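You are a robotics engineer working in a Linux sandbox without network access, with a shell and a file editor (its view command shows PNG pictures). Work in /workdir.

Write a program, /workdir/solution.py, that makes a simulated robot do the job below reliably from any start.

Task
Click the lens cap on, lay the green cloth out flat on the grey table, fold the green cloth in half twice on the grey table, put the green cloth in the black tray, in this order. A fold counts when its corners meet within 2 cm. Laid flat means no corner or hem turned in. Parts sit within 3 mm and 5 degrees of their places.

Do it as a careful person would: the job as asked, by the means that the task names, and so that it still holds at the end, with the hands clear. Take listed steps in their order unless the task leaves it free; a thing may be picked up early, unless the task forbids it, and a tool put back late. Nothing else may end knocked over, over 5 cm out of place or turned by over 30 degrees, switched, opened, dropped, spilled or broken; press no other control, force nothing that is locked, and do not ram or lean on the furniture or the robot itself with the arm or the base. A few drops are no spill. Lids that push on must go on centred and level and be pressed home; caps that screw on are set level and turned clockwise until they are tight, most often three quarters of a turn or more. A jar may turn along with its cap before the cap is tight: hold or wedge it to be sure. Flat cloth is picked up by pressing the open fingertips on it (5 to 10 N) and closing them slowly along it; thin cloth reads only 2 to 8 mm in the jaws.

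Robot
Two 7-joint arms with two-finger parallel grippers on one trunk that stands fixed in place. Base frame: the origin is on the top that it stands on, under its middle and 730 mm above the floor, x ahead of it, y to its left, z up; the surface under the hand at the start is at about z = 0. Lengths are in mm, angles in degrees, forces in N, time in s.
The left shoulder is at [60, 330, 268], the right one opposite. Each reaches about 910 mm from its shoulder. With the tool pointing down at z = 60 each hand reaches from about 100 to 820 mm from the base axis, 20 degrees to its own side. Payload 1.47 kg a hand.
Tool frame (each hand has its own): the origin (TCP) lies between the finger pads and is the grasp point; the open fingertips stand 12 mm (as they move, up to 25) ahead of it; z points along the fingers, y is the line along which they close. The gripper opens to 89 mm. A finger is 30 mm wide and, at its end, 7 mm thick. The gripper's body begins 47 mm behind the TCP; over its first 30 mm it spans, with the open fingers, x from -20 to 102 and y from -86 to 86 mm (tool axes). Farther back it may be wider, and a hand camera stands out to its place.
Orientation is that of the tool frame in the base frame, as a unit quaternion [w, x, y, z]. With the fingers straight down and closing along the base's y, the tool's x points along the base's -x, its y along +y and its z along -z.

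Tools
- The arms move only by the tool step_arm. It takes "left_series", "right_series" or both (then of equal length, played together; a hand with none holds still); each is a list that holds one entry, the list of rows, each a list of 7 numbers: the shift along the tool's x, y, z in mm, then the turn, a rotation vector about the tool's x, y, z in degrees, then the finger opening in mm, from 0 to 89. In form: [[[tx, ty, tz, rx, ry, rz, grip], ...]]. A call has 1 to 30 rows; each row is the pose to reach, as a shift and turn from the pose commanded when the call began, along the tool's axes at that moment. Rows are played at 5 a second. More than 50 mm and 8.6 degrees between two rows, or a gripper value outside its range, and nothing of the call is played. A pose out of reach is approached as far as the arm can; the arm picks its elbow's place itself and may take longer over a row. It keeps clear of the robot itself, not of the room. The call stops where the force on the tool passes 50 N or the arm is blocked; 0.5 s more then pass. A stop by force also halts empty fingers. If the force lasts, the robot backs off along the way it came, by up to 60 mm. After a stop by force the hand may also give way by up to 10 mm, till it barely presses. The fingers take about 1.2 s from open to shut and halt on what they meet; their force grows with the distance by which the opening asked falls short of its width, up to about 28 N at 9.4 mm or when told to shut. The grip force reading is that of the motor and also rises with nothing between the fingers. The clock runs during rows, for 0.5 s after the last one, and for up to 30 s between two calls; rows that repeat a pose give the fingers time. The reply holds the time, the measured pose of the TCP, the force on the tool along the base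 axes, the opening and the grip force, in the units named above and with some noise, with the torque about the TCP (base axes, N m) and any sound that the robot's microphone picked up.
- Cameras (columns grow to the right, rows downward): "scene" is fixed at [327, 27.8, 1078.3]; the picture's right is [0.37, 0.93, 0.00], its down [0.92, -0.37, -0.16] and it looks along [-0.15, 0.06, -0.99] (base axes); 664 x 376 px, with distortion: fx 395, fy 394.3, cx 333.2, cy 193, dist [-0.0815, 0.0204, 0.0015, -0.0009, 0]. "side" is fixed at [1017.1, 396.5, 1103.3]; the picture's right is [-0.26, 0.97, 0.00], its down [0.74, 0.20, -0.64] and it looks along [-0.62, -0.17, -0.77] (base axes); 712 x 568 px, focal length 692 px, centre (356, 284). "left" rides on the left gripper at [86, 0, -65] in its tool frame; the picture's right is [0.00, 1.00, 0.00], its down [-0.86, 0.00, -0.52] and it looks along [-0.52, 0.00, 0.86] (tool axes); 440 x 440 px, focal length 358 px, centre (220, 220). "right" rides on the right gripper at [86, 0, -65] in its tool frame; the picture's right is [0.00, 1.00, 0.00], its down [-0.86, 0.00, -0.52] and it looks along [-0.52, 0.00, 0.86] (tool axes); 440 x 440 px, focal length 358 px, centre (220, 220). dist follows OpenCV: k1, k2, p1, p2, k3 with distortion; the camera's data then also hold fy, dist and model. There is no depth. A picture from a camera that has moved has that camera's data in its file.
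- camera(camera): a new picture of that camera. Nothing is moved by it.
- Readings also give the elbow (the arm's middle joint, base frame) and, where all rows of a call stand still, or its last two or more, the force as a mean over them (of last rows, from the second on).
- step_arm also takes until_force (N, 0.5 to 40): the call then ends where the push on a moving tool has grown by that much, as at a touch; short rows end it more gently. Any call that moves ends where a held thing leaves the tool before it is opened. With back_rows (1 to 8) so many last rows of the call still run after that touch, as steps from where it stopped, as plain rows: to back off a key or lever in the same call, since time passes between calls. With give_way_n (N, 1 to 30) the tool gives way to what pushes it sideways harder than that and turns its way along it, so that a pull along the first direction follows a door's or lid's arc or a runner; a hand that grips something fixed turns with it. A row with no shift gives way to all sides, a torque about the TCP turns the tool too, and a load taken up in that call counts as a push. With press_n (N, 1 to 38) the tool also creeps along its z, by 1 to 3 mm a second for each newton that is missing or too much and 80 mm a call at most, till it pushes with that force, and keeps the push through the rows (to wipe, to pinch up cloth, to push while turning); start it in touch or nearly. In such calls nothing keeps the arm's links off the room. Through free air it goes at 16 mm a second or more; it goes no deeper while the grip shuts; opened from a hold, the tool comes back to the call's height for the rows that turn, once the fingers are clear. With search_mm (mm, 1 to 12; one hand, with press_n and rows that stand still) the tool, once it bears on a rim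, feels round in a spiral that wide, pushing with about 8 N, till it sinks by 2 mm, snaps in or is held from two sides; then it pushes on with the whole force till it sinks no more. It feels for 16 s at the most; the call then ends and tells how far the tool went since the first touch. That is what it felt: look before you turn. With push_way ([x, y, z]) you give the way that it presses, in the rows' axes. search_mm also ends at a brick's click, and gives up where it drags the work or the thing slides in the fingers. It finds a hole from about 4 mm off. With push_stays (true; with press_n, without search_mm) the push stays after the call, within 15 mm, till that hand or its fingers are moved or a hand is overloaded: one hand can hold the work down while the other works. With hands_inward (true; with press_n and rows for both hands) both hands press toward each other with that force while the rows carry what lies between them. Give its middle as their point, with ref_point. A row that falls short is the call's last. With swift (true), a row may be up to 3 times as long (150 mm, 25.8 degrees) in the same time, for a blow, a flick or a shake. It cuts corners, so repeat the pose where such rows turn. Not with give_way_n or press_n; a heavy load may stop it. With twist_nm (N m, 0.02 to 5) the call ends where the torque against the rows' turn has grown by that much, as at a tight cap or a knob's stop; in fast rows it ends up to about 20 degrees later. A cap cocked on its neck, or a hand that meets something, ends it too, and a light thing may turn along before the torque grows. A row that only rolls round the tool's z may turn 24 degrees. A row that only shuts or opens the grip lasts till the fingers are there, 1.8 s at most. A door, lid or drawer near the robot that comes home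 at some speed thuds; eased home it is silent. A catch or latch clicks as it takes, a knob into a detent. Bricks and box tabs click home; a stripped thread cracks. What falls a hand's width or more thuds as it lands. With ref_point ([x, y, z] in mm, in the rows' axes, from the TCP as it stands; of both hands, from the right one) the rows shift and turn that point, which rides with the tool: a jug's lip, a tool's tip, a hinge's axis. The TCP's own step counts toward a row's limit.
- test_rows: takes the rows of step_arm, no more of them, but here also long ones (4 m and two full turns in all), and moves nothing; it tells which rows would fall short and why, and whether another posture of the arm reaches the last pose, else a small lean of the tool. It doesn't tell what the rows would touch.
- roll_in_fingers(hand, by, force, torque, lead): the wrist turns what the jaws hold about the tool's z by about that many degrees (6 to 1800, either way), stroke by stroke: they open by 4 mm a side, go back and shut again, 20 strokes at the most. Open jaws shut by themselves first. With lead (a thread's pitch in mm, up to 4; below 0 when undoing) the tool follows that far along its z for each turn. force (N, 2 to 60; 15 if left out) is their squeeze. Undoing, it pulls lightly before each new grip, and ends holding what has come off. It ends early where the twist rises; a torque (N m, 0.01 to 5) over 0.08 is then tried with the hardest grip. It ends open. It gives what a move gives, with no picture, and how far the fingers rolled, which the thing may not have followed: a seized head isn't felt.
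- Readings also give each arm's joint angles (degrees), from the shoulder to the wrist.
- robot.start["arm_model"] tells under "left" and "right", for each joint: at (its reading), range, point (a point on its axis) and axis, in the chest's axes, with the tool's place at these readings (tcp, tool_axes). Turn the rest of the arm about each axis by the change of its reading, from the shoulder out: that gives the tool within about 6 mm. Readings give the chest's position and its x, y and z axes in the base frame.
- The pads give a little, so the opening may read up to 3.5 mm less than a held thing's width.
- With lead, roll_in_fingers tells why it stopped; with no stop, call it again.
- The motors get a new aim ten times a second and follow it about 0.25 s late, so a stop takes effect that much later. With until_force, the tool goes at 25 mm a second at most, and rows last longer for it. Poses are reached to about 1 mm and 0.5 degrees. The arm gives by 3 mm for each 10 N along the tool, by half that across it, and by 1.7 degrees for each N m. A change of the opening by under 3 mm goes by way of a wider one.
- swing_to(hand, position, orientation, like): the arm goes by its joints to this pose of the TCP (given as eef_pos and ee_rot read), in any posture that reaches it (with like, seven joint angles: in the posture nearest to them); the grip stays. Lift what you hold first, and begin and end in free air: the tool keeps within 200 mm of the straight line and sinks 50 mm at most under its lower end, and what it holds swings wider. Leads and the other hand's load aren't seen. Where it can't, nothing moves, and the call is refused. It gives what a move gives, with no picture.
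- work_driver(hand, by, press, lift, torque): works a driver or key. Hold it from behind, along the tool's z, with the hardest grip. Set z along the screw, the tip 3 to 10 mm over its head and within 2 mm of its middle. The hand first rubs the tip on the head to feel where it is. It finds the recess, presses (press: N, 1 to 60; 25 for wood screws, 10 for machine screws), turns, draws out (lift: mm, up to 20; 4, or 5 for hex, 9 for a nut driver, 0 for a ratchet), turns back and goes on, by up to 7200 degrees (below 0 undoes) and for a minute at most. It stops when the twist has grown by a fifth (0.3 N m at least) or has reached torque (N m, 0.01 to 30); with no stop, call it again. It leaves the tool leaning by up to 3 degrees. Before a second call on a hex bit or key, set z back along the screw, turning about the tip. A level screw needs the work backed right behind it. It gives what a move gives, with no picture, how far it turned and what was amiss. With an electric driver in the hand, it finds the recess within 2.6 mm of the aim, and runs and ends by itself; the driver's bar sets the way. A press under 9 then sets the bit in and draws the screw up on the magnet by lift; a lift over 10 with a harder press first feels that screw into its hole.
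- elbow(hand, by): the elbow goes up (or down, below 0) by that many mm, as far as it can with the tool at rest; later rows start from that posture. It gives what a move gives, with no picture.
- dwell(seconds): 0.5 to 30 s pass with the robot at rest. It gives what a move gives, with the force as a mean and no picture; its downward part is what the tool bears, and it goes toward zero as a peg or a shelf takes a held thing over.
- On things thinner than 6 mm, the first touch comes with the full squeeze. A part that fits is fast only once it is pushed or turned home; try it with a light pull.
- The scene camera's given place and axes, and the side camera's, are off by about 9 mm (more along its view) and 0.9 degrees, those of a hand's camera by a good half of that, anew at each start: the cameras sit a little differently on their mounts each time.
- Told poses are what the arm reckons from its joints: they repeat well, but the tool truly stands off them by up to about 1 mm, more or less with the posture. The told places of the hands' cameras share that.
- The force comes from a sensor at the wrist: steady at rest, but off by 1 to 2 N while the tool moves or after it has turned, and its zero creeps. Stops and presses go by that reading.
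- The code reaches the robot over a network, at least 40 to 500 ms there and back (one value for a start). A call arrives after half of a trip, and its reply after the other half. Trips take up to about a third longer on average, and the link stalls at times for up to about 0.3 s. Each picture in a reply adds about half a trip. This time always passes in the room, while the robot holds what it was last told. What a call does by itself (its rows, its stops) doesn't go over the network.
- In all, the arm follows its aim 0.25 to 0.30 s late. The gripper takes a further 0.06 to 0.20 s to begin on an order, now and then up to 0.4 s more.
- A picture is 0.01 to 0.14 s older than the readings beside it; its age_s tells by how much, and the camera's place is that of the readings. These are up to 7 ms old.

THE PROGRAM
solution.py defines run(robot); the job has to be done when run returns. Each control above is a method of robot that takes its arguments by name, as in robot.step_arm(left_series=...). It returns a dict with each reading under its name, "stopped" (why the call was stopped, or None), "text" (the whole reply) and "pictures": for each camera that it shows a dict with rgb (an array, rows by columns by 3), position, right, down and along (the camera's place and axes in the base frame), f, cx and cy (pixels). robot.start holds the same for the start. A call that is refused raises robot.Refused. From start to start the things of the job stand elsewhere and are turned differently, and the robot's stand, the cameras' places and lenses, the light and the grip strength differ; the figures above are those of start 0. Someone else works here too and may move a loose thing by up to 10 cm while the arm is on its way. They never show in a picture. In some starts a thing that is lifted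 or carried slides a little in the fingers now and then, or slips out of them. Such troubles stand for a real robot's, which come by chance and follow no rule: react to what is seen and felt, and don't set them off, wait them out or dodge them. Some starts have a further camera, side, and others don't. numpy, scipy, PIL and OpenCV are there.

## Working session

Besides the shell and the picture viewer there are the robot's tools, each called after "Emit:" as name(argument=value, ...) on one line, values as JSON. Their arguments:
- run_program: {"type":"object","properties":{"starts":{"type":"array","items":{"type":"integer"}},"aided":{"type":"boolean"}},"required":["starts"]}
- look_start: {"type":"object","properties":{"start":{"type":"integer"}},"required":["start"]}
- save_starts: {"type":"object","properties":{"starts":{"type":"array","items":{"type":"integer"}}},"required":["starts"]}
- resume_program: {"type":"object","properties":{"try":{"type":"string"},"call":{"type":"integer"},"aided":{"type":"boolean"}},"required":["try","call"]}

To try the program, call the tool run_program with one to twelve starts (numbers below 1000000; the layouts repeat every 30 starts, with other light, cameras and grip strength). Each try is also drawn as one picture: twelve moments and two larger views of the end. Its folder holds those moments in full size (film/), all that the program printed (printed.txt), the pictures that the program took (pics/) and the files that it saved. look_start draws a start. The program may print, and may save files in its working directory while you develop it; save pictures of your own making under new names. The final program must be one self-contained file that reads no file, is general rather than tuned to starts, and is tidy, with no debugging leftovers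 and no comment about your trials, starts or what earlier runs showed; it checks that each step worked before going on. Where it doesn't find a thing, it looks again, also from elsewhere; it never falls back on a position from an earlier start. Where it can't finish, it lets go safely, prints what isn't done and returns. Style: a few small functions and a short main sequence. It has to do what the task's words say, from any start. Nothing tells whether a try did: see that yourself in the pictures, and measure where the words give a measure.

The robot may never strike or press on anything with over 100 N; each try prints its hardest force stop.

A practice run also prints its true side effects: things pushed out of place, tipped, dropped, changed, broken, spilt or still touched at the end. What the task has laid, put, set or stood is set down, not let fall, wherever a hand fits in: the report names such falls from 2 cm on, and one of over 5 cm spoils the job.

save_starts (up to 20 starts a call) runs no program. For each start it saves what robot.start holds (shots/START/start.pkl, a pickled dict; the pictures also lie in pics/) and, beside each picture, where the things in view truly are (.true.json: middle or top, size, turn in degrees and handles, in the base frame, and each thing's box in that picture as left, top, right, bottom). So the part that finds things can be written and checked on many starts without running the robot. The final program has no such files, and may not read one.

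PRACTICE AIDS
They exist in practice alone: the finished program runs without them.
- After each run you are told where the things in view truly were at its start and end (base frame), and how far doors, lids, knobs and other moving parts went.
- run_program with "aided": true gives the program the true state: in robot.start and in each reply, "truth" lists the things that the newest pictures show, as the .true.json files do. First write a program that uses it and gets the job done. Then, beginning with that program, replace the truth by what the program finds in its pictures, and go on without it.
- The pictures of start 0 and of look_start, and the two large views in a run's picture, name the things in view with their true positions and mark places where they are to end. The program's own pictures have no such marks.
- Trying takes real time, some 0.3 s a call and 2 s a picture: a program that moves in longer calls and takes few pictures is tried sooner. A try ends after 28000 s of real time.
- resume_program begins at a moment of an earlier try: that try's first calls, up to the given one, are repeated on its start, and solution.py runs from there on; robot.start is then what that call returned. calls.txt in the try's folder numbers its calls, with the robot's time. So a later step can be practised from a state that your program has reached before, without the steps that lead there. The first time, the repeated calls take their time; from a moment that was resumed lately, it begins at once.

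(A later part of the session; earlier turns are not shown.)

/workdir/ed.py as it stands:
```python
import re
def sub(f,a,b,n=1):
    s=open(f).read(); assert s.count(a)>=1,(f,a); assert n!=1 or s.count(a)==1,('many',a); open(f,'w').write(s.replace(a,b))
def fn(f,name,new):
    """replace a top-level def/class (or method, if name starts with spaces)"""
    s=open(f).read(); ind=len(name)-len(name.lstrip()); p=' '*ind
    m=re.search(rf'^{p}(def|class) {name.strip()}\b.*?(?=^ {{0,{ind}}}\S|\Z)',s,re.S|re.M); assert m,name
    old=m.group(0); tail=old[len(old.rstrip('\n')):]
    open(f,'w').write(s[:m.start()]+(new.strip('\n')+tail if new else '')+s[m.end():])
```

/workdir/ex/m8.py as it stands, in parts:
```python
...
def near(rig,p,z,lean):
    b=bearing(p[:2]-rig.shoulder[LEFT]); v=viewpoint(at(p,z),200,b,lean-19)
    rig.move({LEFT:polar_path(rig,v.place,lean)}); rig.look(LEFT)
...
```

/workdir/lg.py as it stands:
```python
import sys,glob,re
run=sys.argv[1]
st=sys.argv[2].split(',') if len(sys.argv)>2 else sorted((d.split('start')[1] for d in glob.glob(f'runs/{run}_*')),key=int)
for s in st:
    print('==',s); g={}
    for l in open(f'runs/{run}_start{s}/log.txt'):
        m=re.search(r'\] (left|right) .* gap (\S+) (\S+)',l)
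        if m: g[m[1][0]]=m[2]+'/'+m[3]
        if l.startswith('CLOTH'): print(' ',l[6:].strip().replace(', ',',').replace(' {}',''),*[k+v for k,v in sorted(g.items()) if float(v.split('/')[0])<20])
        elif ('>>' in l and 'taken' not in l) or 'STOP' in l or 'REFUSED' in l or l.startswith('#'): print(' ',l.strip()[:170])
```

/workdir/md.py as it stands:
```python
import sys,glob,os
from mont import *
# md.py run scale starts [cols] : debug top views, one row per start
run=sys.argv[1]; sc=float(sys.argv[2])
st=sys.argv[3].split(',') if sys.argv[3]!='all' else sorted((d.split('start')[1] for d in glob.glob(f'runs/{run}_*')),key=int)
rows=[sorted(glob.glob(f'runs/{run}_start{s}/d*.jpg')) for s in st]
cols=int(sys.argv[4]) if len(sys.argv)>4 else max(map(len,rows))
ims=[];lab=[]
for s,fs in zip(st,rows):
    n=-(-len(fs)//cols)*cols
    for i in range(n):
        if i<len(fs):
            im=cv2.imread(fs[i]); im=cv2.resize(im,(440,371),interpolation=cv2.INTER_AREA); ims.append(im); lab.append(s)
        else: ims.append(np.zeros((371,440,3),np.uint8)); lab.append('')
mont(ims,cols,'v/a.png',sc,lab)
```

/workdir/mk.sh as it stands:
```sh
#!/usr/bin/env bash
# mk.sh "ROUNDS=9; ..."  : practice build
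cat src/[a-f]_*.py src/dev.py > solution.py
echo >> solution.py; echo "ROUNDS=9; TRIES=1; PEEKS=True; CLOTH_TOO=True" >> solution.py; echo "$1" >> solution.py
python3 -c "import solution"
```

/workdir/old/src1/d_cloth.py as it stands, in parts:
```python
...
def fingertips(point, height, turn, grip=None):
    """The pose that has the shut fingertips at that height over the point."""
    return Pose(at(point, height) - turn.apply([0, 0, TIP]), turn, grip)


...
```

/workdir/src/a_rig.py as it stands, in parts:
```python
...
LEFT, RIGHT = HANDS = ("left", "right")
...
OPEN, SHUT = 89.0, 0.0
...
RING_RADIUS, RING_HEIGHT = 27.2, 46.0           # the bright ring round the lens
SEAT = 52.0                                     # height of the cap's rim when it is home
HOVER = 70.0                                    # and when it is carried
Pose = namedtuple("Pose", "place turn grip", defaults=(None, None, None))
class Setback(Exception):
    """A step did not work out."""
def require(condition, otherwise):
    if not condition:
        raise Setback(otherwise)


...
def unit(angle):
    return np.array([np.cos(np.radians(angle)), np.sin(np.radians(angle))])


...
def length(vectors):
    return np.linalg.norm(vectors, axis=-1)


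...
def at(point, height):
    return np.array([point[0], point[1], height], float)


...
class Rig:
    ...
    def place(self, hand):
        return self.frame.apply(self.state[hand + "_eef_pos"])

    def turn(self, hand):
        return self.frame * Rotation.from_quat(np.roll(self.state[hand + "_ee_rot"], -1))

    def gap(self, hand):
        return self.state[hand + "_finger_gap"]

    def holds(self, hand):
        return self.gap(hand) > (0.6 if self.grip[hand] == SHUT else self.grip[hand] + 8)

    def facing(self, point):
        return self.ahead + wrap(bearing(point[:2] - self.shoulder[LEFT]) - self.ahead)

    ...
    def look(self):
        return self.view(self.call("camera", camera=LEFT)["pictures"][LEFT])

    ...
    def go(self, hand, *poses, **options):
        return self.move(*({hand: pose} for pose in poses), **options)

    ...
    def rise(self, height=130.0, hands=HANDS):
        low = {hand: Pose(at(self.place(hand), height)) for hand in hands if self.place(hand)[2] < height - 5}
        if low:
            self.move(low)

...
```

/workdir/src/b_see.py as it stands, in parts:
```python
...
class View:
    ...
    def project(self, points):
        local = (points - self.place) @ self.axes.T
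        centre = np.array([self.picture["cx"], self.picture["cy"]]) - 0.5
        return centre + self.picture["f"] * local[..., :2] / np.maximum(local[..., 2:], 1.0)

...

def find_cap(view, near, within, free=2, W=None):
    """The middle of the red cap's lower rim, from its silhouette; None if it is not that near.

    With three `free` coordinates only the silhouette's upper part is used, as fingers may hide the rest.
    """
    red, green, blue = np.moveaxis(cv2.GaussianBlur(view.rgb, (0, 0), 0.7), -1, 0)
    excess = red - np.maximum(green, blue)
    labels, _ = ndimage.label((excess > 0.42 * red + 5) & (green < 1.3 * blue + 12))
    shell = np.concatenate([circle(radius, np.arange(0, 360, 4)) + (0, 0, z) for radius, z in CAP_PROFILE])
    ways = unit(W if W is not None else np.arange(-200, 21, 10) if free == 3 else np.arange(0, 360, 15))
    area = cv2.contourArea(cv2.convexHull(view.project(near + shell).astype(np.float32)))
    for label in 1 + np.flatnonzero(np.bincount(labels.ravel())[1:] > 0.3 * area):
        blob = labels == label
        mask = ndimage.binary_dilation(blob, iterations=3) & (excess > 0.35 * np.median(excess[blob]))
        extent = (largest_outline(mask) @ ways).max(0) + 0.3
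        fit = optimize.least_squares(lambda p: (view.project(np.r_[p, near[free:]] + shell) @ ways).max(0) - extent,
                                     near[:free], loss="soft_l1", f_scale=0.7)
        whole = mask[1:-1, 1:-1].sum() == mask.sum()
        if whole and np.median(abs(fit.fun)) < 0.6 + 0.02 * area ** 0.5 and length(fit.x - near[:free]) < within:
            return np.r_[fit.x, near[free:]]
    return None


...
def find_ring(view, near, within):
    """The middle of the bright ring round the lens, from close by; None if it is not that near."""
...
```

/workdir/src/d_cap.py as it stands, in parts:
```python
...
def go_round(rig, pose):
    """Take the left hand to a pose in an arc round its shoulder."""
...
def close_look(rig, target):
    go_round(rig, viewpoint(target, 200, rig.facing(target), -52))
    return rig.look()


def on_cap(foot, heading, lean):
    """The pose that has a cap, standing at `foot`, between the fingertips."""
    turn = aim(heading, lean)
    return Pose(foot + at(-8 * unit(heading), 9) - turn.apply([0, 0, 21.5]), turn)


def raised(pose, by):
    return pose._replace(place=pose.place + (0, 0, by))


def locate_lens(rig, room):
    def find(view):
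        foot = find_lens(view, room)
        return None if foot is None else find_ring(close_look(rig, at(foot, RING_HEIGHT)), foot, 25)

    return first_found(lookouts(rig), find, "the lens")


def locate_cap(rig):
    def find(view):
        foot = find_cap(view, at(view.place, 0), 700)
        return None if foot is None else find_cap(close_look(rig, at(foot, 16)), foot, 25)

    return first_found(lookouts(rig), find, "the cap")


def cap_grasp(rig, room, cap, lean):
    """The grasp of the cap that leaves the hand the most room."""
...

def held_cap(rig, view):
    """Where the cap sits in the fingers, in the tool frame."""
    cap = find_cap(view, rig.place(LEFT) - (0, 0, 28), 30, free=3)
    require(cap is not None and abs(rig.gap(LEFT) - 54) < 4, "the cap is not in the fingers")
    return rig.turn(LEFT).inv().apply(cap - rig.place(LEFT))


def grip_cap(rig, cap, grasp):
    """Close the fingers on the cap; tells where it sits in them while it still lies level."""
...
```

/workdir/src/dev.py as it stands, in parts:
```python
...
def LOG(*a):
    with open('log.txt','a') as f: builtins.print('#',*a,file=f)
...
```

```bash
cd /workdir && python3 - <<'EOF'
from ed import *
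f='src/b_see.py'
sub(f,'def find_cap(view, near, within, free=2, W=None):','def find_cap(view, near, within, arc=180):')
sub(f,"    With three `free` coordinates only the silhouette's upper part is used, as fingers may hide the rest.\n","    The silhouette is used that far to both sides of its top, which is the near side of the rim.\n")
sub(f,"    ways = unit(W if W is not None else np.arange(-200, 21, 10) if free == 3 else np.arange(0, 360, 15))\n","    ways = unit(np.linspace(-arc, arc, 25) - 90)\n")
sub(f,"""view.project(np.r_[p, near[free:]] + shell) @ ways).max(0) - extent,
                                     near[:free], loss""","""view.project(at(p, near[2]) + shell) @ ways).max(0) - extent,
                                     near[:2], loss""")
sub(f,"length(fit.x - near[:free]) < within:\n            return np.r_[fit.x, near[free:]]","length(fit.x - near[:2]) < within:\n            return at(fit.x, near[2])")
sub(f,"The silhouette is used that far","The silhouette is used as far as `arc`")
f='src/d_cap.py'
s=open(f).read()
s=s[:s.index('def held_cap')]+'''def grip_cap(rig, room, cap, grasp):
    """Close the fingers on the cap; gives its place in the tool frame, seen while it still lies level."""
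    require(find_cap(rig.look(), cap, 12) is not None, "the cap has been moved")
    rig.go(LEFT, raised(grasp, 22), step=25)
    require(rig.go(LEFT, grasp, until_force=4), "the fingers met something")
    rig.go(LEFT, Pose(grip=40))
    cap = find_cap(rig.look(), at(cap, room.lens[2] - RING_HEIGHT), 16, arc=55)
    require(cap is not None and abs(rig.gap(LEFT) - 54.5) < 2.5, "the cap is not in the fingers")
    return rig.turn(LEFT).inv().apply(cap - rig.place(LEFT))


def centre_cap(rig, room, held):
    """Bring the held cap just over the lens."""
    for tolerance in (0.7, 0.7, 1.0, 1.0, 1.5, 2.0):
        view, cap = rig.look(), rig.place(LEFT) + rig.turn(LEFT).apply(held)
        ring = find_ring(view, room.lens, 20)
        require(ring is not None, "the lens is not where it was")
        ring += (ring - view.place) * (room.lens[2] - ring[2]) / (ring[2] - view.place[2])
        offset = ring + (0, 0, SEAT - RING_HEIGHT + 11) - cap
        seen = find_cap(view, cap, 20, arc=55)  # DEV
        LOG('centre', offset.round(1), None if seen is None else (seen - cap).round(1), SPY.T.get('lens cap', {}).get('tilt'))
        if length(offset[:2]) < tolerance and offset[2] > -3:
            return require(find_cap(view, cap, 1.8, arc=55) is not None, "the cap has shifted in the fingers")
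        rig.go(LEFT, Pose(rig.place(LEFT) + offset * (1 - 0.3 / max(length(offset[:2]), 1))), least=2)
    raise Setback("the cap won't line up with the lens")


def press_down(rig, *forces):
    """Press straight down with one force after another, until something clicks."""
    for force in forces:
        rig.go(LEFT, Pose(), least=5, push_way=rig.turn(LEFT).inv().apply([0, 0, -1]).tolist(), press_n=force)
        if "heard: snap" in rig.state["text"]:
            return


def release_cap(rig, clear):
    rig.go(LEFT, Pose(), Pose(grip=74), least=2)
    rig.rise(clear, [LEFT])


def put_cap_back(rig, grasp):
    above = raised(grasp, HOVER)._replace(grip=None)
    if rig.holds(LEFT) and rig.place(LEFT)[2] > HOVER:
        rig.rise(above.place[2], [LEFT])
        go_round(rig, above)
        rig.go(LEFT, Pose(grasp.place - (0, 0, 3)), until_force=5)
    release_cap(rig, above.place[2])


def is_capped(rig, room):
    view = close_look(rig, at(room.lens, RING_HEIGHT))
    ring = find_ring(view, room.lens, 20)
    LOG('capped', ring is not None and find_cap(view, ring + (0, 0, SEAT - RING_HEIGHT), 40, arc=55), ring, SPY.T.get('lens cap'), SPY.T.get('camera lens'))
    return ring is not None and find_cap(view, ring + (0, 0, SEAT - RING_HEIGHT), 3.5, arc=55) is not None


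def cap_lens(rig, room):
    """Set the cap on the lens, let it go and click it home with the fingertips."""
    room.lens, cap = locate_lens(rig, room), locate_cap(rig)
    nearest = length(np.array([cap[:2], room.lens[:2]]) - rig.shoulder[LEFT]).min()
    lean = np.interp(nearest, (100, 170), (-35, -25))       # the wrist needs the room
    grasp, over_lens = cap_grasp(rig, room, cap, lean), on_cap(at(room.lens, HOVER), rig.facing(room.lens), lean)
    clear = over_lens.place[2]
    go_round(rig, raised(grasp, HOVER))
    try:
        held = grip_cap(rig, room, cap, grasp)
        rig.rise(clear, [LEFT])
        go_round(rig, over_lens)
        centre_cap(rig, room, held)
        press_down(rig, 6, 10)
        seated = Pose(rig.place(LEFT), rig.turn(LEFT), 74)
        release_cap(rig, clear + 8)
        rig.go(LEFT, Pose(grip=SHUT))
        press_down(rig, 6, 22, 36)
        release_cap(rig, clear + 12)
        if not is_capped(rig, room):
            go_round(rig, raised(seated, 25))
            rig.go(LEFT, seated, until_force=4)
            rig.go(LEFT, Pose(grip=40))
            raise Setback("the cap didn't click")
    except Setback:
        put_cap_back(rig, grasp)
        raise


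'''
open(f,'w').write(s)
EOF
bash mk.sh "CLOTH_TOO=False; park_tray=return_tray=lambda *a: None"; python3 lg.py 015 7,3,22,19,1,5 | grep -v "every row\|# lens\|# mount\|# table\|# tray\|# centre\|# held" | cut -c1-170; sed -i 's/(440,371)/(456,312)/; s/(371,440,3)/(312,456,3)/' md.py; python3 md.py 015 0.85 7,3,22,19,1,5 5
```

```text
== 7
  33  >> heard: snap
  # capped [341.13722175  93.649159    46.56575187] [340.34351567  94.48499862  39.53712925] {'name': 'lens cap', 'centre': [172.0, 305.0, 60.0], 'size': [55.0, 55.0, 16.
  49 t=70 corner sp 0.26 | ([[127,-196,5],[233,-226,5],[362,-264,1],[202,-306,5]],0.25,58.0)
  65 t=105 hem 1.88 310 sp 0.46 | ([[361,-299,1],[317,-122,1],[614,-81,15],[513,-161,1]],0.46,29.0)
  73  >> stopped in row 1 (right hand): felt
  # span 241 257
  81 t=157 hem 1.77 269 sp 0.62 | ([[341,-263,1],[313,-98,1],[612,-83,14],[608,-197,1]],0.61,34.0)
  89  >> stopped in row 1 (left hand): felt
  # span 239 286
  99 t=206 hem 3.00 310 sp 0.89 | ([[306,-302,1],[288,-43,10],[600,-12,1],[611,-321,3]],0.87,32.0)
  # rect [307, 308, 310, 316] 6 4
  109 t=224 flat sp 0.99 | ([[296,-308,1],[298,-6,10],[613,-2,1],[608,-310,3]],0.96,10.0)
  125 t=261 fold1 sp 0.50 | ([[286,-138,3],[284,-146,9],[601,-144,1],[602,-148,1]],0.5,13.0) [4,10,315,316,317,318]
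  # rect [152, 155, 313, 318] 6 4
  141 t=297 fold2 sp 0.26 | ([[344,-134,1],[348,-137,11],[362,-147,3],[338,-171,3]],0.25,29.0) [11,19,22,34,36,38]
  # rect [152, 154, 159, 164] 7 5
  # variant 1
  160 t=327 tray sp 0.36 | ([[251,-316,5],[147,-147,5],[196,-165,5],[250,-344,23]],0.35,54.0) [33,52,161,188,198,223]
  # rect [157, 162, 225, 254] 34 18
  # CHECK FAILS the cloth doesn't lie neatly in the tray
== 3
  35  >> heard: snap
  # capped [189.92410567 -75.4806306   50.49609588] [190.38828732 -74.1394928   43.67164491] {'name': 'lens cap', 'centre': [186.0, 83.0, 60.0], 'size': [55.0, 55.0, 16.0
  51 t=71 corner sp 0.21 | ([[80,-187,5],[166,-203,5],[272,-301,29],[136,-163,5]],0.22,62.0)
  67 t=103 corner sp 0.24 | ([[530,-52,33],[484,-100,13],[455,-233,1],[476,-62,4]],0.24,47.0)
  83 t=136 corner sp 0.30 | ([[366,-239,1],[400,-175,21],[547,-68,5],[443,-245,5]],0.31,29.0)
  99 t=169 hem 0.83 294 sp 0.27 | ([[573,-74,8],[498,-208,6],[375,-279,15],[428,-170,29]],0.27,44.0)
  107  >> stopped in row 1 (left hand): felt
  # span 189 231
  114  >> right hand out of reach, approached as far as the arm can: row 1 (row 1: the arm would meet the other arm; short by 4.0 mm and 0.0 degrees)
  116 t=208 corner sp 0.29 | ([[558,-6,9],[426,-133,6],[247,-52,11],[427,13,2]],0.3,45.0)
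  132 t=246 corner sp 0.65 | ([[452,-168,7],[556,-70,9],[411,-50,1],[384,-261,3]],0.64,46.0)
  148 t=283 corner sp 0.58 | ([[462,-198,5],[329,-248,18],[339,-103,16],[575,-42,7]],0.57,52.0)
  149  >> left hand out of reach, approached as far as the arm can: row 8 (row 8: the arm would meet the robot's body; short by 12.0 mm and 2.0 degrees)
  # Trying again: the hands can't get over the cloth
  152 t=290 corner sp 0.58 | ([[462,-198,5],[329,-248,18],[339,-103,16],[575,-42,7]],0.57,52.0)
  153  >> left hand out of reach, approached as far as the arm can: row 8 (row 8: the arm would meet the robot's body; short by 15.0 mm and 2.0 degrees)
  # Trying again: the hands can't get over the cloth
  156 t=296 corner sp 0.58 | ([[462,-198,5],[329,-248,18],[339,-103,16],[575,-42,7]],0.57,52.0)
  157  >> left hand out of reach, approached as far as the arm can: row 8 (row 8: the arm would meet the robot's body; short by 12.0 mm and 2.0 degrees)
  # Trying again: the hands can't get over the cloth
  160 t=302 last sp 0.58 | ([[462,-198,5],[329,-248,18],[339,-103,16],[575,-42,7]],0.57,52.0)
  # Gave up, as the cloth won't lie flat. Not done: spread the cloth, fold it and put it in the tray; slide the tray back.
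== 22
  31  >> stopped in row 2 (left hand): felt
  # Trying again: the cap has shifted in the fingers
  55  >> heard: snap
  # capped [277.18120471 -28.17781327  48.08971733] [277.22354732 -26.92103497  41.20651941] {'name': 'lens cap', 'centre': [215.0, 178.0, 60.0], 'size': [55.0, 55.0, 16.
  71 t=100 corner sp 0.25 | ([[64,-187,5],[139,-219,5],[255,-296,10],[80,-148,5]],0.26,55.0)
  87 t=133 corner sp 0.30 | ([[604,-28,2],[592,-107,15],[478,-182,9],[475,-66,1]],0.29,48.0)
  103 t=165 corner sp 0.62 | ([[445,-123,1],[371,-274,1],[539,-291,1],[588,-73,7]],0.6,37.0)
  119 t=198 hem 0.77 229 sp 0.50 | ([[462,-127,4],[588,-73,10],[470,-231,1],[368,-204,4]],0.49,34.0)
  # span 194 323
  135 t=243 hem 2.07 305 sp 0.75 | ([[380,-150,1],[626,-111,15],[539,-355,-17],[264,-223,10]],0.73,22.0)
  143  >> stopped in row 1 (left hand): felt
  # span 259 265
  152 t=292 hem 2.29 318 sp 0.82 | ([[361,-36,7],[633,-91,19],[642,-242,1],[340,-326,5]],0.8,25.0)
  160  >> stopped in row 1 (right hand): felt
  # span 287 301
  170 t=335 hem 1.92 301 sp 0.72 | ([[394,-39,8],[653,-146,15],[638,-267,11],[354,-296,2]],0.71,23.0)
  178  >> stopped in row 1 (left hand): felt
  # span 251 257
  # rect [295, 305, 310, 316] 13 10
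  186 t=374 hem 3.14 303 sp 0.97 | ([[338,7,6],[617,-23,13],[662,-281,5],[351,-296,18]],0.94,18.0)
  194  >> stopped in row 1 (left hand): felt
  # span 275 289
  # rect [304, 306, 312, 319] 21 20
  203 t=424 hem 2.91 300 sp 0.98 | ([[647,6,6],[617,-276,28],[344,-305,6],[337,-4,7]],0.96,28.0)
  211  >> stopped in row 1 (left hand): felt
  # span 278 291
  219 t=467 last sp 0.92 | ([[641,-298,6],[348,-266,29],[329,-30,1],[633,9,13]],0.9,29.0)
  # Gave up, as the cloth won't lie flat. Not done: spread the cloth, fold it and put it in the tray; slide the tray back.
== 19
  35  >> heard: snap
  # capped [338.66989147  69.66944419  47.92137513] [338.29672622  69.30729997  41.62224114] {'name': 'lens cap', 'centre': [192.0, 286.0, 60.0], 'size': [55.0, 55.0, 16.
  51 t=74 corner sp 0.27 | ([[152,-180,5],[228,-211,5],[363,-284,1],[203,-142,5]],0.26,55.0)
  67 t=109 corner sp 0.35 | ([[339,-242,3],[420,-209,3],[474,-21,1],[474,-106,1]],0.35,39.0)
  83 t=144 hem 1.11 326 sp 0.34 | ([[546,-66,20],[498,-240,3],[303,-226,1],[427,-181,3]],0.34,33.0)
  91  >> stopped in row 1 (left hand): felt
  # span 253 280
  99 t=182 corner sp 0.34 | ([[574,-41,35],[397,-194,4],[281,-9,1],[457,-71,1]],0.34,35.0)
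  115 t=223 hem 1.48 305 sp 0.62 | ([[546,-325,10],[549,-77,6],[463,-197,1],[327,-199,2]],0.62,31.0)
  123  >> stopped in row 1 (right hand): felt
  # span 265 304
  131 t=267 hem 1.16 241 sp 0.64 | ([[485,-262,11],[578,-37,28],[383,-148,1],[302,-77,1]],0.62,28.0)
  139  >> stopped in row 1 (right hand): felt
  # span 219 227
  148 t=315 corner sp 0.64 | ([[335,-294,3],[573,-258,24],[540,-145,1],[379,-85,1]],0.63,32.0)
  164 t=355 hem 1.12 298 sp 0.34 | ([[549,-57,7],[515,-173,2],[344,-204,1],[378,-158,13]],0.35,44.0)
  172  >> stopped in row 1 (right hand): felt
  # span 243 281
  180 t=399 hem 1.42 285 sp 0.45 | ([[594,-14,15],[497,-224,3],[298,-28,9],[496,-190,2]],0.45,29.0)
  188  >> stopped in row 1 (right hand): felt
  # span 210 215
  196 t=438 last sp 0.36 | ([[560,-286,8],[604,-92,5],[322,-66,9],[588,-66,14]],0.37,30.0)
  # Gave up, as the cloth won't lie flat. Not done: spread the cloth, fold it and put it in the tray; slide the tray back.
== 1
  31  >> stopped in row 2 (left hand): felt
  # Trying again: the cap has shifted in the fingers
  57  >> heard: snap
  # capped [373.00412428  82.52183495  52.50042627] [372.422012    82.61898618  46.33777339] {'name': 'lens cap', 'centre': [204.0, 322.0, 60.0], 'size': [55.0, 55.0, 16.
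  73 t=116 corner sp 0.30 | ([[103,-206,5],[182,-233,5],[300,-296,1],[145,-129,5]],0.28,58.0)
  89 t=151 corner sp 0.23 | ([[547,-34,39],[495,-82,28],[365,-148,15],[414,-8,16]],0.23,53.0)
  105 t=185 corner sp 0.40 | ([[339,-240,1],[493,-177,1],[566,-93,6],[357,-100,2]],0.39,43.0)
  121 t=218 corner sp 0.25 | ([[566,-69,5],[499,-168,23],[458,-96,3],[483,-224,9]],0.25,44.0)
  137 t=251 hem 1.26 234 sp 0.22 | ([[521,-166,6],[499,-219,1],[568,-56,1],[655,-56,29]],0.22,47.0)
  145  >> stopped in row 1 (left hand): felt
  # span 197 213
  153 t=292 corner sp 0.27 | ([[391,-108,3],[344,-74,5],[500,-39,1],[610,-49,25]],0.27,53.0)
  169 t=334 hem 1.26 328 sp 0.44 | ([[437,-231,3],[261,-86,10],[494,-243,1],[619,-25,5]],0.43,43.0)
  177  >> stopped in row 1 (left hand): felt
  # span 254 283
  185 t=375 hem 2.41 302 sp 0.50 | ([[429,-238,1],[244,-1,17],[447,-202,6],[646,-35,6]],0.49,30.0)
  193  >> stopped in row 1 (left hand): felt
  # span 217 223
  201 t=422 hem 1.29 304 sp 0.44 | ([[582,-54,15],[291,-50,7],[562,-6,4],[535,-287,12]],0.43,31.0)
  209  >> stopped in row 1 (left hand): felt
  # span 230 270
  217 t=465 last sp 0.48 | ([[498,-133,1],[266,-106,24],[503,-240,1],[646,-61,5]],0.47,31.0)
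  # Gave up, as the cloth won't lie flat. Not done: spread the cloth, fold it and put it in the tray; slide the tray back.
== 5
  34  >> stopped in row 2 (left hand): felt
  # Trying again: the cap has shifted in the fingers
  60  >> heard: snap
  # capped [264.22668082 -21.94588366  49.79868811] [264.34815504 -21.02629481  42.57791835] {'name': 'lens cap', 'centre': [200.0, 173.0, 60.0], 'size': [55.0, 55.0, 16.
  76 t=115 corner sp 0.25 | ([[80,-194,5],[154,-231,5],[260,-322,31],[96,-167,5]],0.26,61.0)
  92 t=152 corner sp 0.22 | ([[569,-28,29],[558,-84,18],[421,-141,7],[447,-24,24]],0.22,51.0)
  108 t=190 corner sp 0.29 | ([[365,-199,1],[397,-158,7],[583,-86,29],[552,-201,6]],0.3,70.0)
  124 t=229 hem 1.47 223 sp 0.50 | ([[581,-71,4],[370,-80,1],[463,-357,-11],[475,-177,2]],0.5,28.0)
  132  >> stopped in row 1 (left hand): felt
  # span 199 206
  140 t=270 hem 1.43 293 sp 0.63 | ([[549,-60,9],[353,-84,1],[342,-306,4],[612,-182,1]],0.62,29.0)
  148  >> stopped in row 1 (right hand): felt
  # span 237 266
  157 t=316 hem 2.57 300 sp 0.88 | ([[604,4,4],[305,-52,1],[317,-310,2],[624,-297,1]],0.86,25.0)
  # rect [298, 310, 312, 314] 5 6
  167 t=335 hem 3.55 306 sp 0.98 | ([[629,-1,1],[323,-4,1],[317,-313,4],[629,-313,2]],0.95,11.0)
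  175  >> stopped in row 1 (right hand): felt
  # span 282 291
  184 t=381 hem 3.40 310 sp 0.95 | ([[620,-308,2],[636,6,3],[332,8,1],[308,-280,1]],0.93,26.0)
  192  >> stopped in row 1 (right hand): felt
  # span 285 295
  201 t=430 hem 3.05 313 sp 0.88 | ([[639,-293,1],[666,-42,3],[351,-8,7],[336,-312,1]],0.87,25.0)
  211 t=452 last sp 1.00 | ([[641,-302,3],[637,1,3],[322,-4,5],[328,-311,1]],0.98,9.0)
  # Gave up, as the cloth won't lie flat. Not done: spread the cloth, fold it and put it in the tray; slide the tray back.
```

Emit:
run_program(starts=[7,15,20,21,23,26,29,19,8,9,10,12], aided=true)

```text
start 7: the program ran to its end; ended at 64 s after 43 calls; force stops 0; side effects: none; picture: runs/016_start7/film.png
truly, at the start (base frame, mm): camera lens middle [171.0, 305.0, 30.0], turned -41.0 degrees; lens cap middle [273.0, 527.0, 8.0], turned 51.0 degrees; green cloth middle [458.0, 231.0, 25.0], its own corners [[367.0, 200.0, 5.0], [463.0, 249.0, 5.0], [588.0, 288.0, 1.0], [487.0, 166.0, 5.0]], 24% lying open; grey table top [-7.0, 35.0, 0.0], turned 45.0 degrees; cloth tray top [386.0, 167.0, 4.0], turned 42.0 degrees
truly, at the end (base frame, mm): camera lens middle [173.0, 305.0, 30.0], turned -41.0 degrees; lens cap middle [173.0, 305.0, 60.0], turned -3.0 degrees; green cloth middle [458.0, 231.0, 25.0], its own corners [[367.0, 200.0, 5.0], [463.0, 249.0, 5.0], [588.0, 288.0, 1.0], [487.0, 166.0, 5.0]], 24% lying open; grey table top [-7.0, 35.0, 0.0], turned 45.0 degrees; cloth tray top [386.0, 167.0, 4.0], turned 42.0 degrees; black tray middle [386.0, 167.0, 15.0], turned 42.0 degrees

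start 15: the program ran to its end; ended at 199 s after 134 calls; force stops 0; side effects: none; picture: runs/016_start15/film.png
truly, at the start (base frame, mm): camera lens middle [49.0, 194.0, 30.0], turned -86.0 degrees; lens cap middle [240.0, 444.0, 8.0], turned 15.0 degrees; green cloth middle [452.0, 233.0, 29.0], its own corners [[370.0, 206.0, 5.0], [444.0, 262.0, 5.0], [595.0, 292.0, 1.0], [387.0, 235.0, 58.0]], 20% lying open; grey table top [-7.0, 35.0, 0.0], turned 45.0 degrees; cloth tray top [343.0, 182.0, 4.0], turned 51.0 degrees; black tray middle [343.0, 182.0, 15.0], turned 51.0 degrees
truly, at the end (base frame, mm): camera lens middle [49.0, 194.0, 30.0], turned -86.0 degrees; lens cap middle [278.0, 364.0, 8.0], turned -18.0 degrees; green cloth middle [452.0, 233.0, 29.0], its own corners [[371.0, 205.0, 5.0], [444.0, 262.0, 5.0], [595.0, 292.0, 1.0], [387.0, 234.0, 58.0]], 20% lying open; grey table top [-7.0, 35.0, 0.0], turned 45.0 degrees; cloth tray top [343.0, 181.0, 4.0], turned 51.0 degrees; black tray middle [343.0, 181.0, 15.0], turned 51.0 degrees

start 20: the program ran to its end; ended at 67 s after 43 calls; force stops 0; side effects: none; picture: runs/016_start20/film.png
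truly, at the start (base frame, mm): camera lens middle [133.0, 199.0, 30.0], turned 17.0 degrees; lens cap middle [211.0, 384.0, 8.0], turned 46.0 degrees; green cloth middle [449.0, 232.0, 28.0], its own corners [[376.0, 218.0, 5.0], [456.0, 248.0, 5.0], [577.0, 241.0, 27.0], [397.0, 246.0, 21.0]], 19% lying open; grey table top [-7.0, 35.0, 0.0], turned 45.0 degrees; cloth tray top [418.0, 222.0, 4.0], turned 40.0 degrees; black tray middle [418.0, 222.0, 15.0], turned 40.0 degrees
truly, at the end (base frame, mm): camera lens middle [133.0, 197.0, 30.0], turned 17.0 degrees; lens cap middle [133.0, 197.0, 60.0], turned -35.0 degrees; green cloth middle [449.0, 232.0, 28.0], its own corners [[376.0, 218.0, 5.0], [456.0, 248.0, 5.0], [577.0, 241.0, 27.0], [397.0, 246.0, 21.0]], 19% lying open; cloth tray top [418.0, 222.0, 4.0], turned 40.0 degrees; black tray middle [418.0, 222.0, 15.0], turned 40.0 degrees

start 21: the program ran to its end; ended at 66 s after 45 calls; force stops 0; side effects: none; picture: runs/016_start21/film.png
truly, at the start (base frame, mm): camera lens middle [262.0, 355.0, 30.0], turned -33.0 degrees; lens cap middle [159.0, 257.0, 8.0], turned -20.0 degrees; green cloth middle [450.0, 234.0, 26.0], its own corners [[376.0, 218.0, 5.0], [448.0, 253.0, 5.0], [588.0, 263.0, 18.0], [392.0, 277.0, 5.0]], 21% lying open; grey table top [-7.0, 35.0, 0.0], turned 45.0 degrees; cloth tray top [398.0, 208.0, 4.0], turned 54.0 degrees; black tray middle [398.0, 208.0, 15.0], turned 54.0 degrees
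truly, at the end (base frame, mm): camera lens middle [264.0, 354.0, 30.0], turned -34.0 degrees; lens cap middle [264.0, 354.0, 60.0], turned 68.0 degrees; green cloth middle [450.0, 234.0, 26.0], its own corners [[376.0, 218.0, 5.0], [448.0, 253.0, 5.0], [588.0, 263.0, 18.0], [392.0, 277.0, 5.0]], 21% lying open; grey table top [-7.0, 35.0, 0.0], turned 45.0 degrees; cloth tray top [398.0, 208.0, 4.0], turned 54.0 degrees; black tray middle [398.0, 208.0, 15.0], turned 54.0 degrees

start 23: the program ran to its end; ended at 60 s after 43 calls; force stops 0; side effects: none; picture: runs/016_start23/film.png
truly, at the start (base frame, mm): camera lens middle [159.0, 272.0, 30.0], turned -2.0 degrees; lens cap middle [322.0, 463.0, 8.0], turned 13.0 degrees; green cloth middle [453.0, 236.0, 28.0], its own corners [[377.0, 220.0, 5.0], [462.0, 255.0, 5.0], [595.0, 277.0, 1.0], [418.0, 263.0, 14.0]], 20% lying open; cloth tray top [355.0, 171.0, 4.0], turned 39.0 degrees; black tray middle [355.0, 171.0, 15.0], turned 39.0 degrees
truly, at the end (base frame, mm): camera lens middle [160.0, 272.0, 30.0], turned -2.0 degrees; lens cap middle [160.0, 271.0, 61.0], turned -44.0 degrees; green cloth middle [453.0, 236.0, 28.0], its own corners [[377.0, 220.0, 5.0], [462.0, 255.0, 5.0], [595.0, 277.0, 1.0], [418.0, 263.0, 14.0]], 20% lying open; cloth tray top [355.0, 171.0, 4.0], turned 39.0 degrees; black tray middle [355.0, 171.0, 15.0], turned 39.0 degrees

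start 26: the program ran to its end; ended at 67 s after 45 calls; force stops 0; side effects: none; picture: runs/016_start26/film.png
truly, at the start (base frame, mm): camera lens middle [177.0, 300.0, 30.0], turned 140.0 degrees; lens cap middle [280.0, 427.0, 8.0], turned 42.0 degrees; green cloth middle [445.0, 240.0, 24.0], its own corners [[374.0, 210.0, 5.0], [454.0, 249.0, 5.0], [589.0, 261.0, 25.0], [371.0, 279.0, 5.0]], 26% lying open; grey table top [-7.0, 35.0, 0.0], turned 45.0 degrees; cloth tray top [448.0, 193.0, 4.0], turned 44.0 degrees; black tray middle [448.0, 193.0, 15.0], turned 44.0 degrees
truly, at the end (base frame, mm): camera lens middle [179.0, 300.0, 30.0], turned 140.0 degrees; lens cap middle [179.0, 300.0, 60.0], turned 4.0 degrees; green cloth middle [445.0, 240.0, 24.0], its own corners [[374.0, 210.0, 5.0], [454.0, 249.0, 5.0], [589.0, 261.0, 25.0], [371.0, 279.0, 5.0]], 26% lying open; grey table top [-7.0, 35.0, 0.0], turned 45.0 degrees; cloth tray top [448.0, 193.0, 4.0], turned 44.0 degrees; black tray middle [448.0, 193.0, 15.0], turned 44.0 degrees

start 29: the program ran to its end; ended at 61 s after 45 calls; force stops 0; side effects: none; picture: runs/016_start29/film.png
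truly, at the start (base frame, mm): camera lens middle [180.0, 253.0, 30.0], turned -90.0 degrees; lens cap middle [314.0, 382.0, 8.0], turned 72.0 degrees; green cloth middle [447.0, 239.0, 24.0], its own corners [[377.0, 219.0, 5.0], [452.0, 251.0, 5.0], [584.0, 245.0, 31.0], [379.0, 303.0, 5.0]], 25% lying open; grey table top [-7.0, 35.0, 0.0], turned 45.0 degrees; cloth tray top [437.0, 202.0, 4.0], turned 43.0 degrees; black tray middle [437.0, 202.0, 15.0], turned 43.0 degrees
truly, at the end (base frame, mm): camera lens middle [182.0, 252.0, 30.0], turned -90.0 degrees; lens cap middle [182.0, 252.0, 61.0], turned 27.0 degrees; green cloth middle [447.0, 239.0, 24.0], its own corners [[377.0, 219.0, 5.0], [452.0, 251.0, 5.0], [584.0, 245.0, 31.0], [379.0, 303.0, 5.0]], 25% lying open; grey table top [-7.0, 35.0, 0.0], turned 45.0 degrees; cloth tray top [437.0, 202.0, 4.0], turned 43.0 degrees; black tray middle [437.0, 202.0, 15.0], turned 43.0 degrees

start 19: the program ran to its end; ended at 103 s after 68 calls; force stops 0; side effects: none; picture: runs/016_start19/film.png
truly, at the start (base frame, mm): camera lens middle [192.0, 286.0, 30.0], turned 10.0 degrees; lens cap middle [244.0, 454.0, 8.0], turned -122.0 degrees; green cloth middle [448.0, 241.0, 27.0], its own corners [[371.0, 213.0, 5.0], [446.0, 260.0, 5.0], [594.0, 288.0, 1.0], [381.0, 272.0, 5.0]], 25% lying open; grey table top [-7.0, 35.0, 0.0], turned 45.0 degrees; cloth tray top [401.0, 160.0, 4.0], turned 55.0 degrees; black tray middle [401.0, 160.0, 15.0], turned 55.0 degrees
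truly, at the end (base frame, mm): camera lens middle [195.0, 285.0, 30.0], turned 10.0 degrees; lens cap middle [195.0, 285.0, 60.0], turned -172.0 degrees; green cloth middle [448.0, 241.0, 27.0], its own corners [[371.0, 213.0, 5.0], [446.0, 260.0, 5.0], [594.0, 288.0, 1.0], [381.0, 272.0, 5.0]], 25% lying open; grey table top [-7.0, 35.0, 0.0], turned 45.0 degrees; cloth tray top [401.0, 160.0, 4.0], turned 55.0 degrees; black tray middle [401.0, 160.0, 15.0], turned 55.0 degrees

start 8: the program ran to its end; ended at 79 s after 43 calls; force stops 0; side effects: none; picture: runs/016_start8/film.png
truly, at the start (base frame, mm): camera lens middle [260.0, 355.0, 30.0], turned -161.0 degrees; lens cap middle [309.0, 463.0, 8.0], turned -56.0 degrees; green cloth middle [450.0, 232.0, 26.0], its own corners [[360.0, 198.0, 5.0], [459.0, 242.0, 5.0], [585.0, 254.0, 35.0], [389.0, 267.0, 5.0]], 22% lying open; cloth tray top [425.0, 212.0, 4.0], turned 33.0 degrees; black tray middle [425.0, 212.0, 15.0], turned 33.0 degrees
truly, at the end (base frame, mm): camera lens middle [262.0, 356.0, 30.0], turned -160.0 degrees; lens cap middle [262.0, 356.0, 60.0], turned -76.0 degrees; green cloth middle [450.0, 232.0, 26.0], its own corners [[360.0, 198.0, 5.0], [459.0, 242.0, 5.0], [585.0, 254.0, 35.0], [389.0, 267.0, 5.0]], 22% lying open; grey table top [-7.0, 35.0, 0.0], turned 45.0 degrees; cloth tray top [425.0, 212.0, 4.0], turned 33.0 degrees; black tray middle [425.0, 212.0, 15.0], turned 33.0 degrees

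start 9: the program ran to its end; ended at 94 s after 61 calls; force stops 0; side effects: none; picture: runs/016_start9/film.png
truly, at the start (base frame, mm): camera lens middle [154.0, 232.0, 30.0], turned -57.0 degrees; lens cap middle [249.0, 471.0, 8.0], turned -161.0 degrees; green cloth middle [450.0, 236.0, 26.0], its own corners [[372.0, 215.0, 5.0], [445.0, 259.0, 5.0], [589.0, 267.0, 14.0], [400.0, 263.0, 5.0]], 21% lying open; grey table top [-7.0, 35.0, 0.0], turned 45.0 degrees; cloth tray top [435.0, 194.0, 4.0], turned 51.0 degrees; black tray middle [435.0, 194.0, 15.0], turned 51.0 degrees
truly, at the end (base frame, mm): camera lens middle [155.0, 229.0, 30.0], turned -57.0 degrees; lens cap middle [155.0, 229.0, 60.0], turned 54.0 degrees; green cloth middle [450.0, 236.0, 26.0], its own corners [[372.0, 215.0, 5.0], [445.0, 259.0, 5.0], [589.0, 267.0, 14.0], [400.0, 263.0, 5.0]], 21% lying open; grey table top [-7.0, 35.0, 0.0], turned 45.0 degrees; cloth tray top [435.0, 194.0, 4.0], turned 51.0 degrees; black tray middle [435.0, 194.0, 15.0], turned 51.0 degrees

start 10: the program ran to its end; ended at 61 s after 45 calls; force stops 0; side effects: none; picture: runs/016_start10/film.png
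truly, at the start (base frame, mm): camera lens middle [209.0, 336.0, 30.0], turned 54.0 degrees; lens cap middle [269.0, 408.0, 8.0], turned 105.0 degrees; green cloth middle [447.0, 239.0, 24.0], its own corners [[378.0, 220.0, 5.0], [447.0, 257.0, 5.0], [589.0, 248.0, 5.0], [379.0, 260.0, 5.0]], 26% lying open; grey table top [-7.0, 35.0, 0.0], turned 45.0 degrees; cloth tray top [474.0, 219.0, 4.0], turned 40.0 degrees; black tray middle [474.0, 219.0, 15.0], turned 40.0 degrees
truly, at the end (base frame, mm): camera lens middle [211.0, 336.0, 30.0], turned 54.0 degrees; lens cap middle [211.0, 336.0, 60.0], turned 87.0 degrees; green cloth middle [447.0, 239.0, 24.0], its own corners [[378.0, 220.0, 5.0], [447.0, 257.0, 5.0], [589.0, 248.0, 5.0], [379.0, 260.0, 5.0]], 26% lying open; grey table top [-7.0, 35.0, 0.0], turned 45.0 degrees; cloth tray top [474.0, 219.0, 4.0], turned 40.0 degrees; black tray middle [474.0, 219.0, 15.0], turned 40.0 degrees

start 12: the program ran to its end; ended at 61 s after 43 calls; force stops 0; side effects: none; picture: runs/016_start12/film.png
truly, at the start (base frame, mm): camera lens middle [194.0, 183.0, 30.0], turned -93.0 degrees; lens cap middle [292.0, 359.0, 8.0], turned -45.0 degrees; green cloth middle [446.0, 242.0, 24.0], its own corners [[375.0, 216.0, 5.0], [446.0, 256.0, 5.0], [587.0, 258.0, 5.0], [378.0, 275.0, 5.0]], 26% lying open; grey table top [-7.0, 35.0, 0.0], turned 45.0 degrees; cloth tray top [463.0, 224.0, 4.0], turned 51.0 degrees; black tray middle [463.0, 224.0, 15.0], turned 51.0 degrees
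truly, at the end (base frame, mm): camera lens middle [195.0, 181.0, 30.0], turned -93.0 degrees; lens cap middle [195.0, 181.0, 60.0], turned -99.0 degrees; green cloth middle [446.0, 242.0, 24.0], its own corners [[375.0, 216.0, 5.0], [446.0, 256.0, 5.0], [587.0, 258.0, 5.0], [378.0, 275.0, 5.0]], 26% lying open; grey table top [-7.0, 35.0, 0.0], turned 45.0 degrees; cloth tray top [463.0, 224.0, 4.0], turned 51.0 degrees; black tray middle [463.0, 224.0, 15.0], turned 51.0 degrees
```

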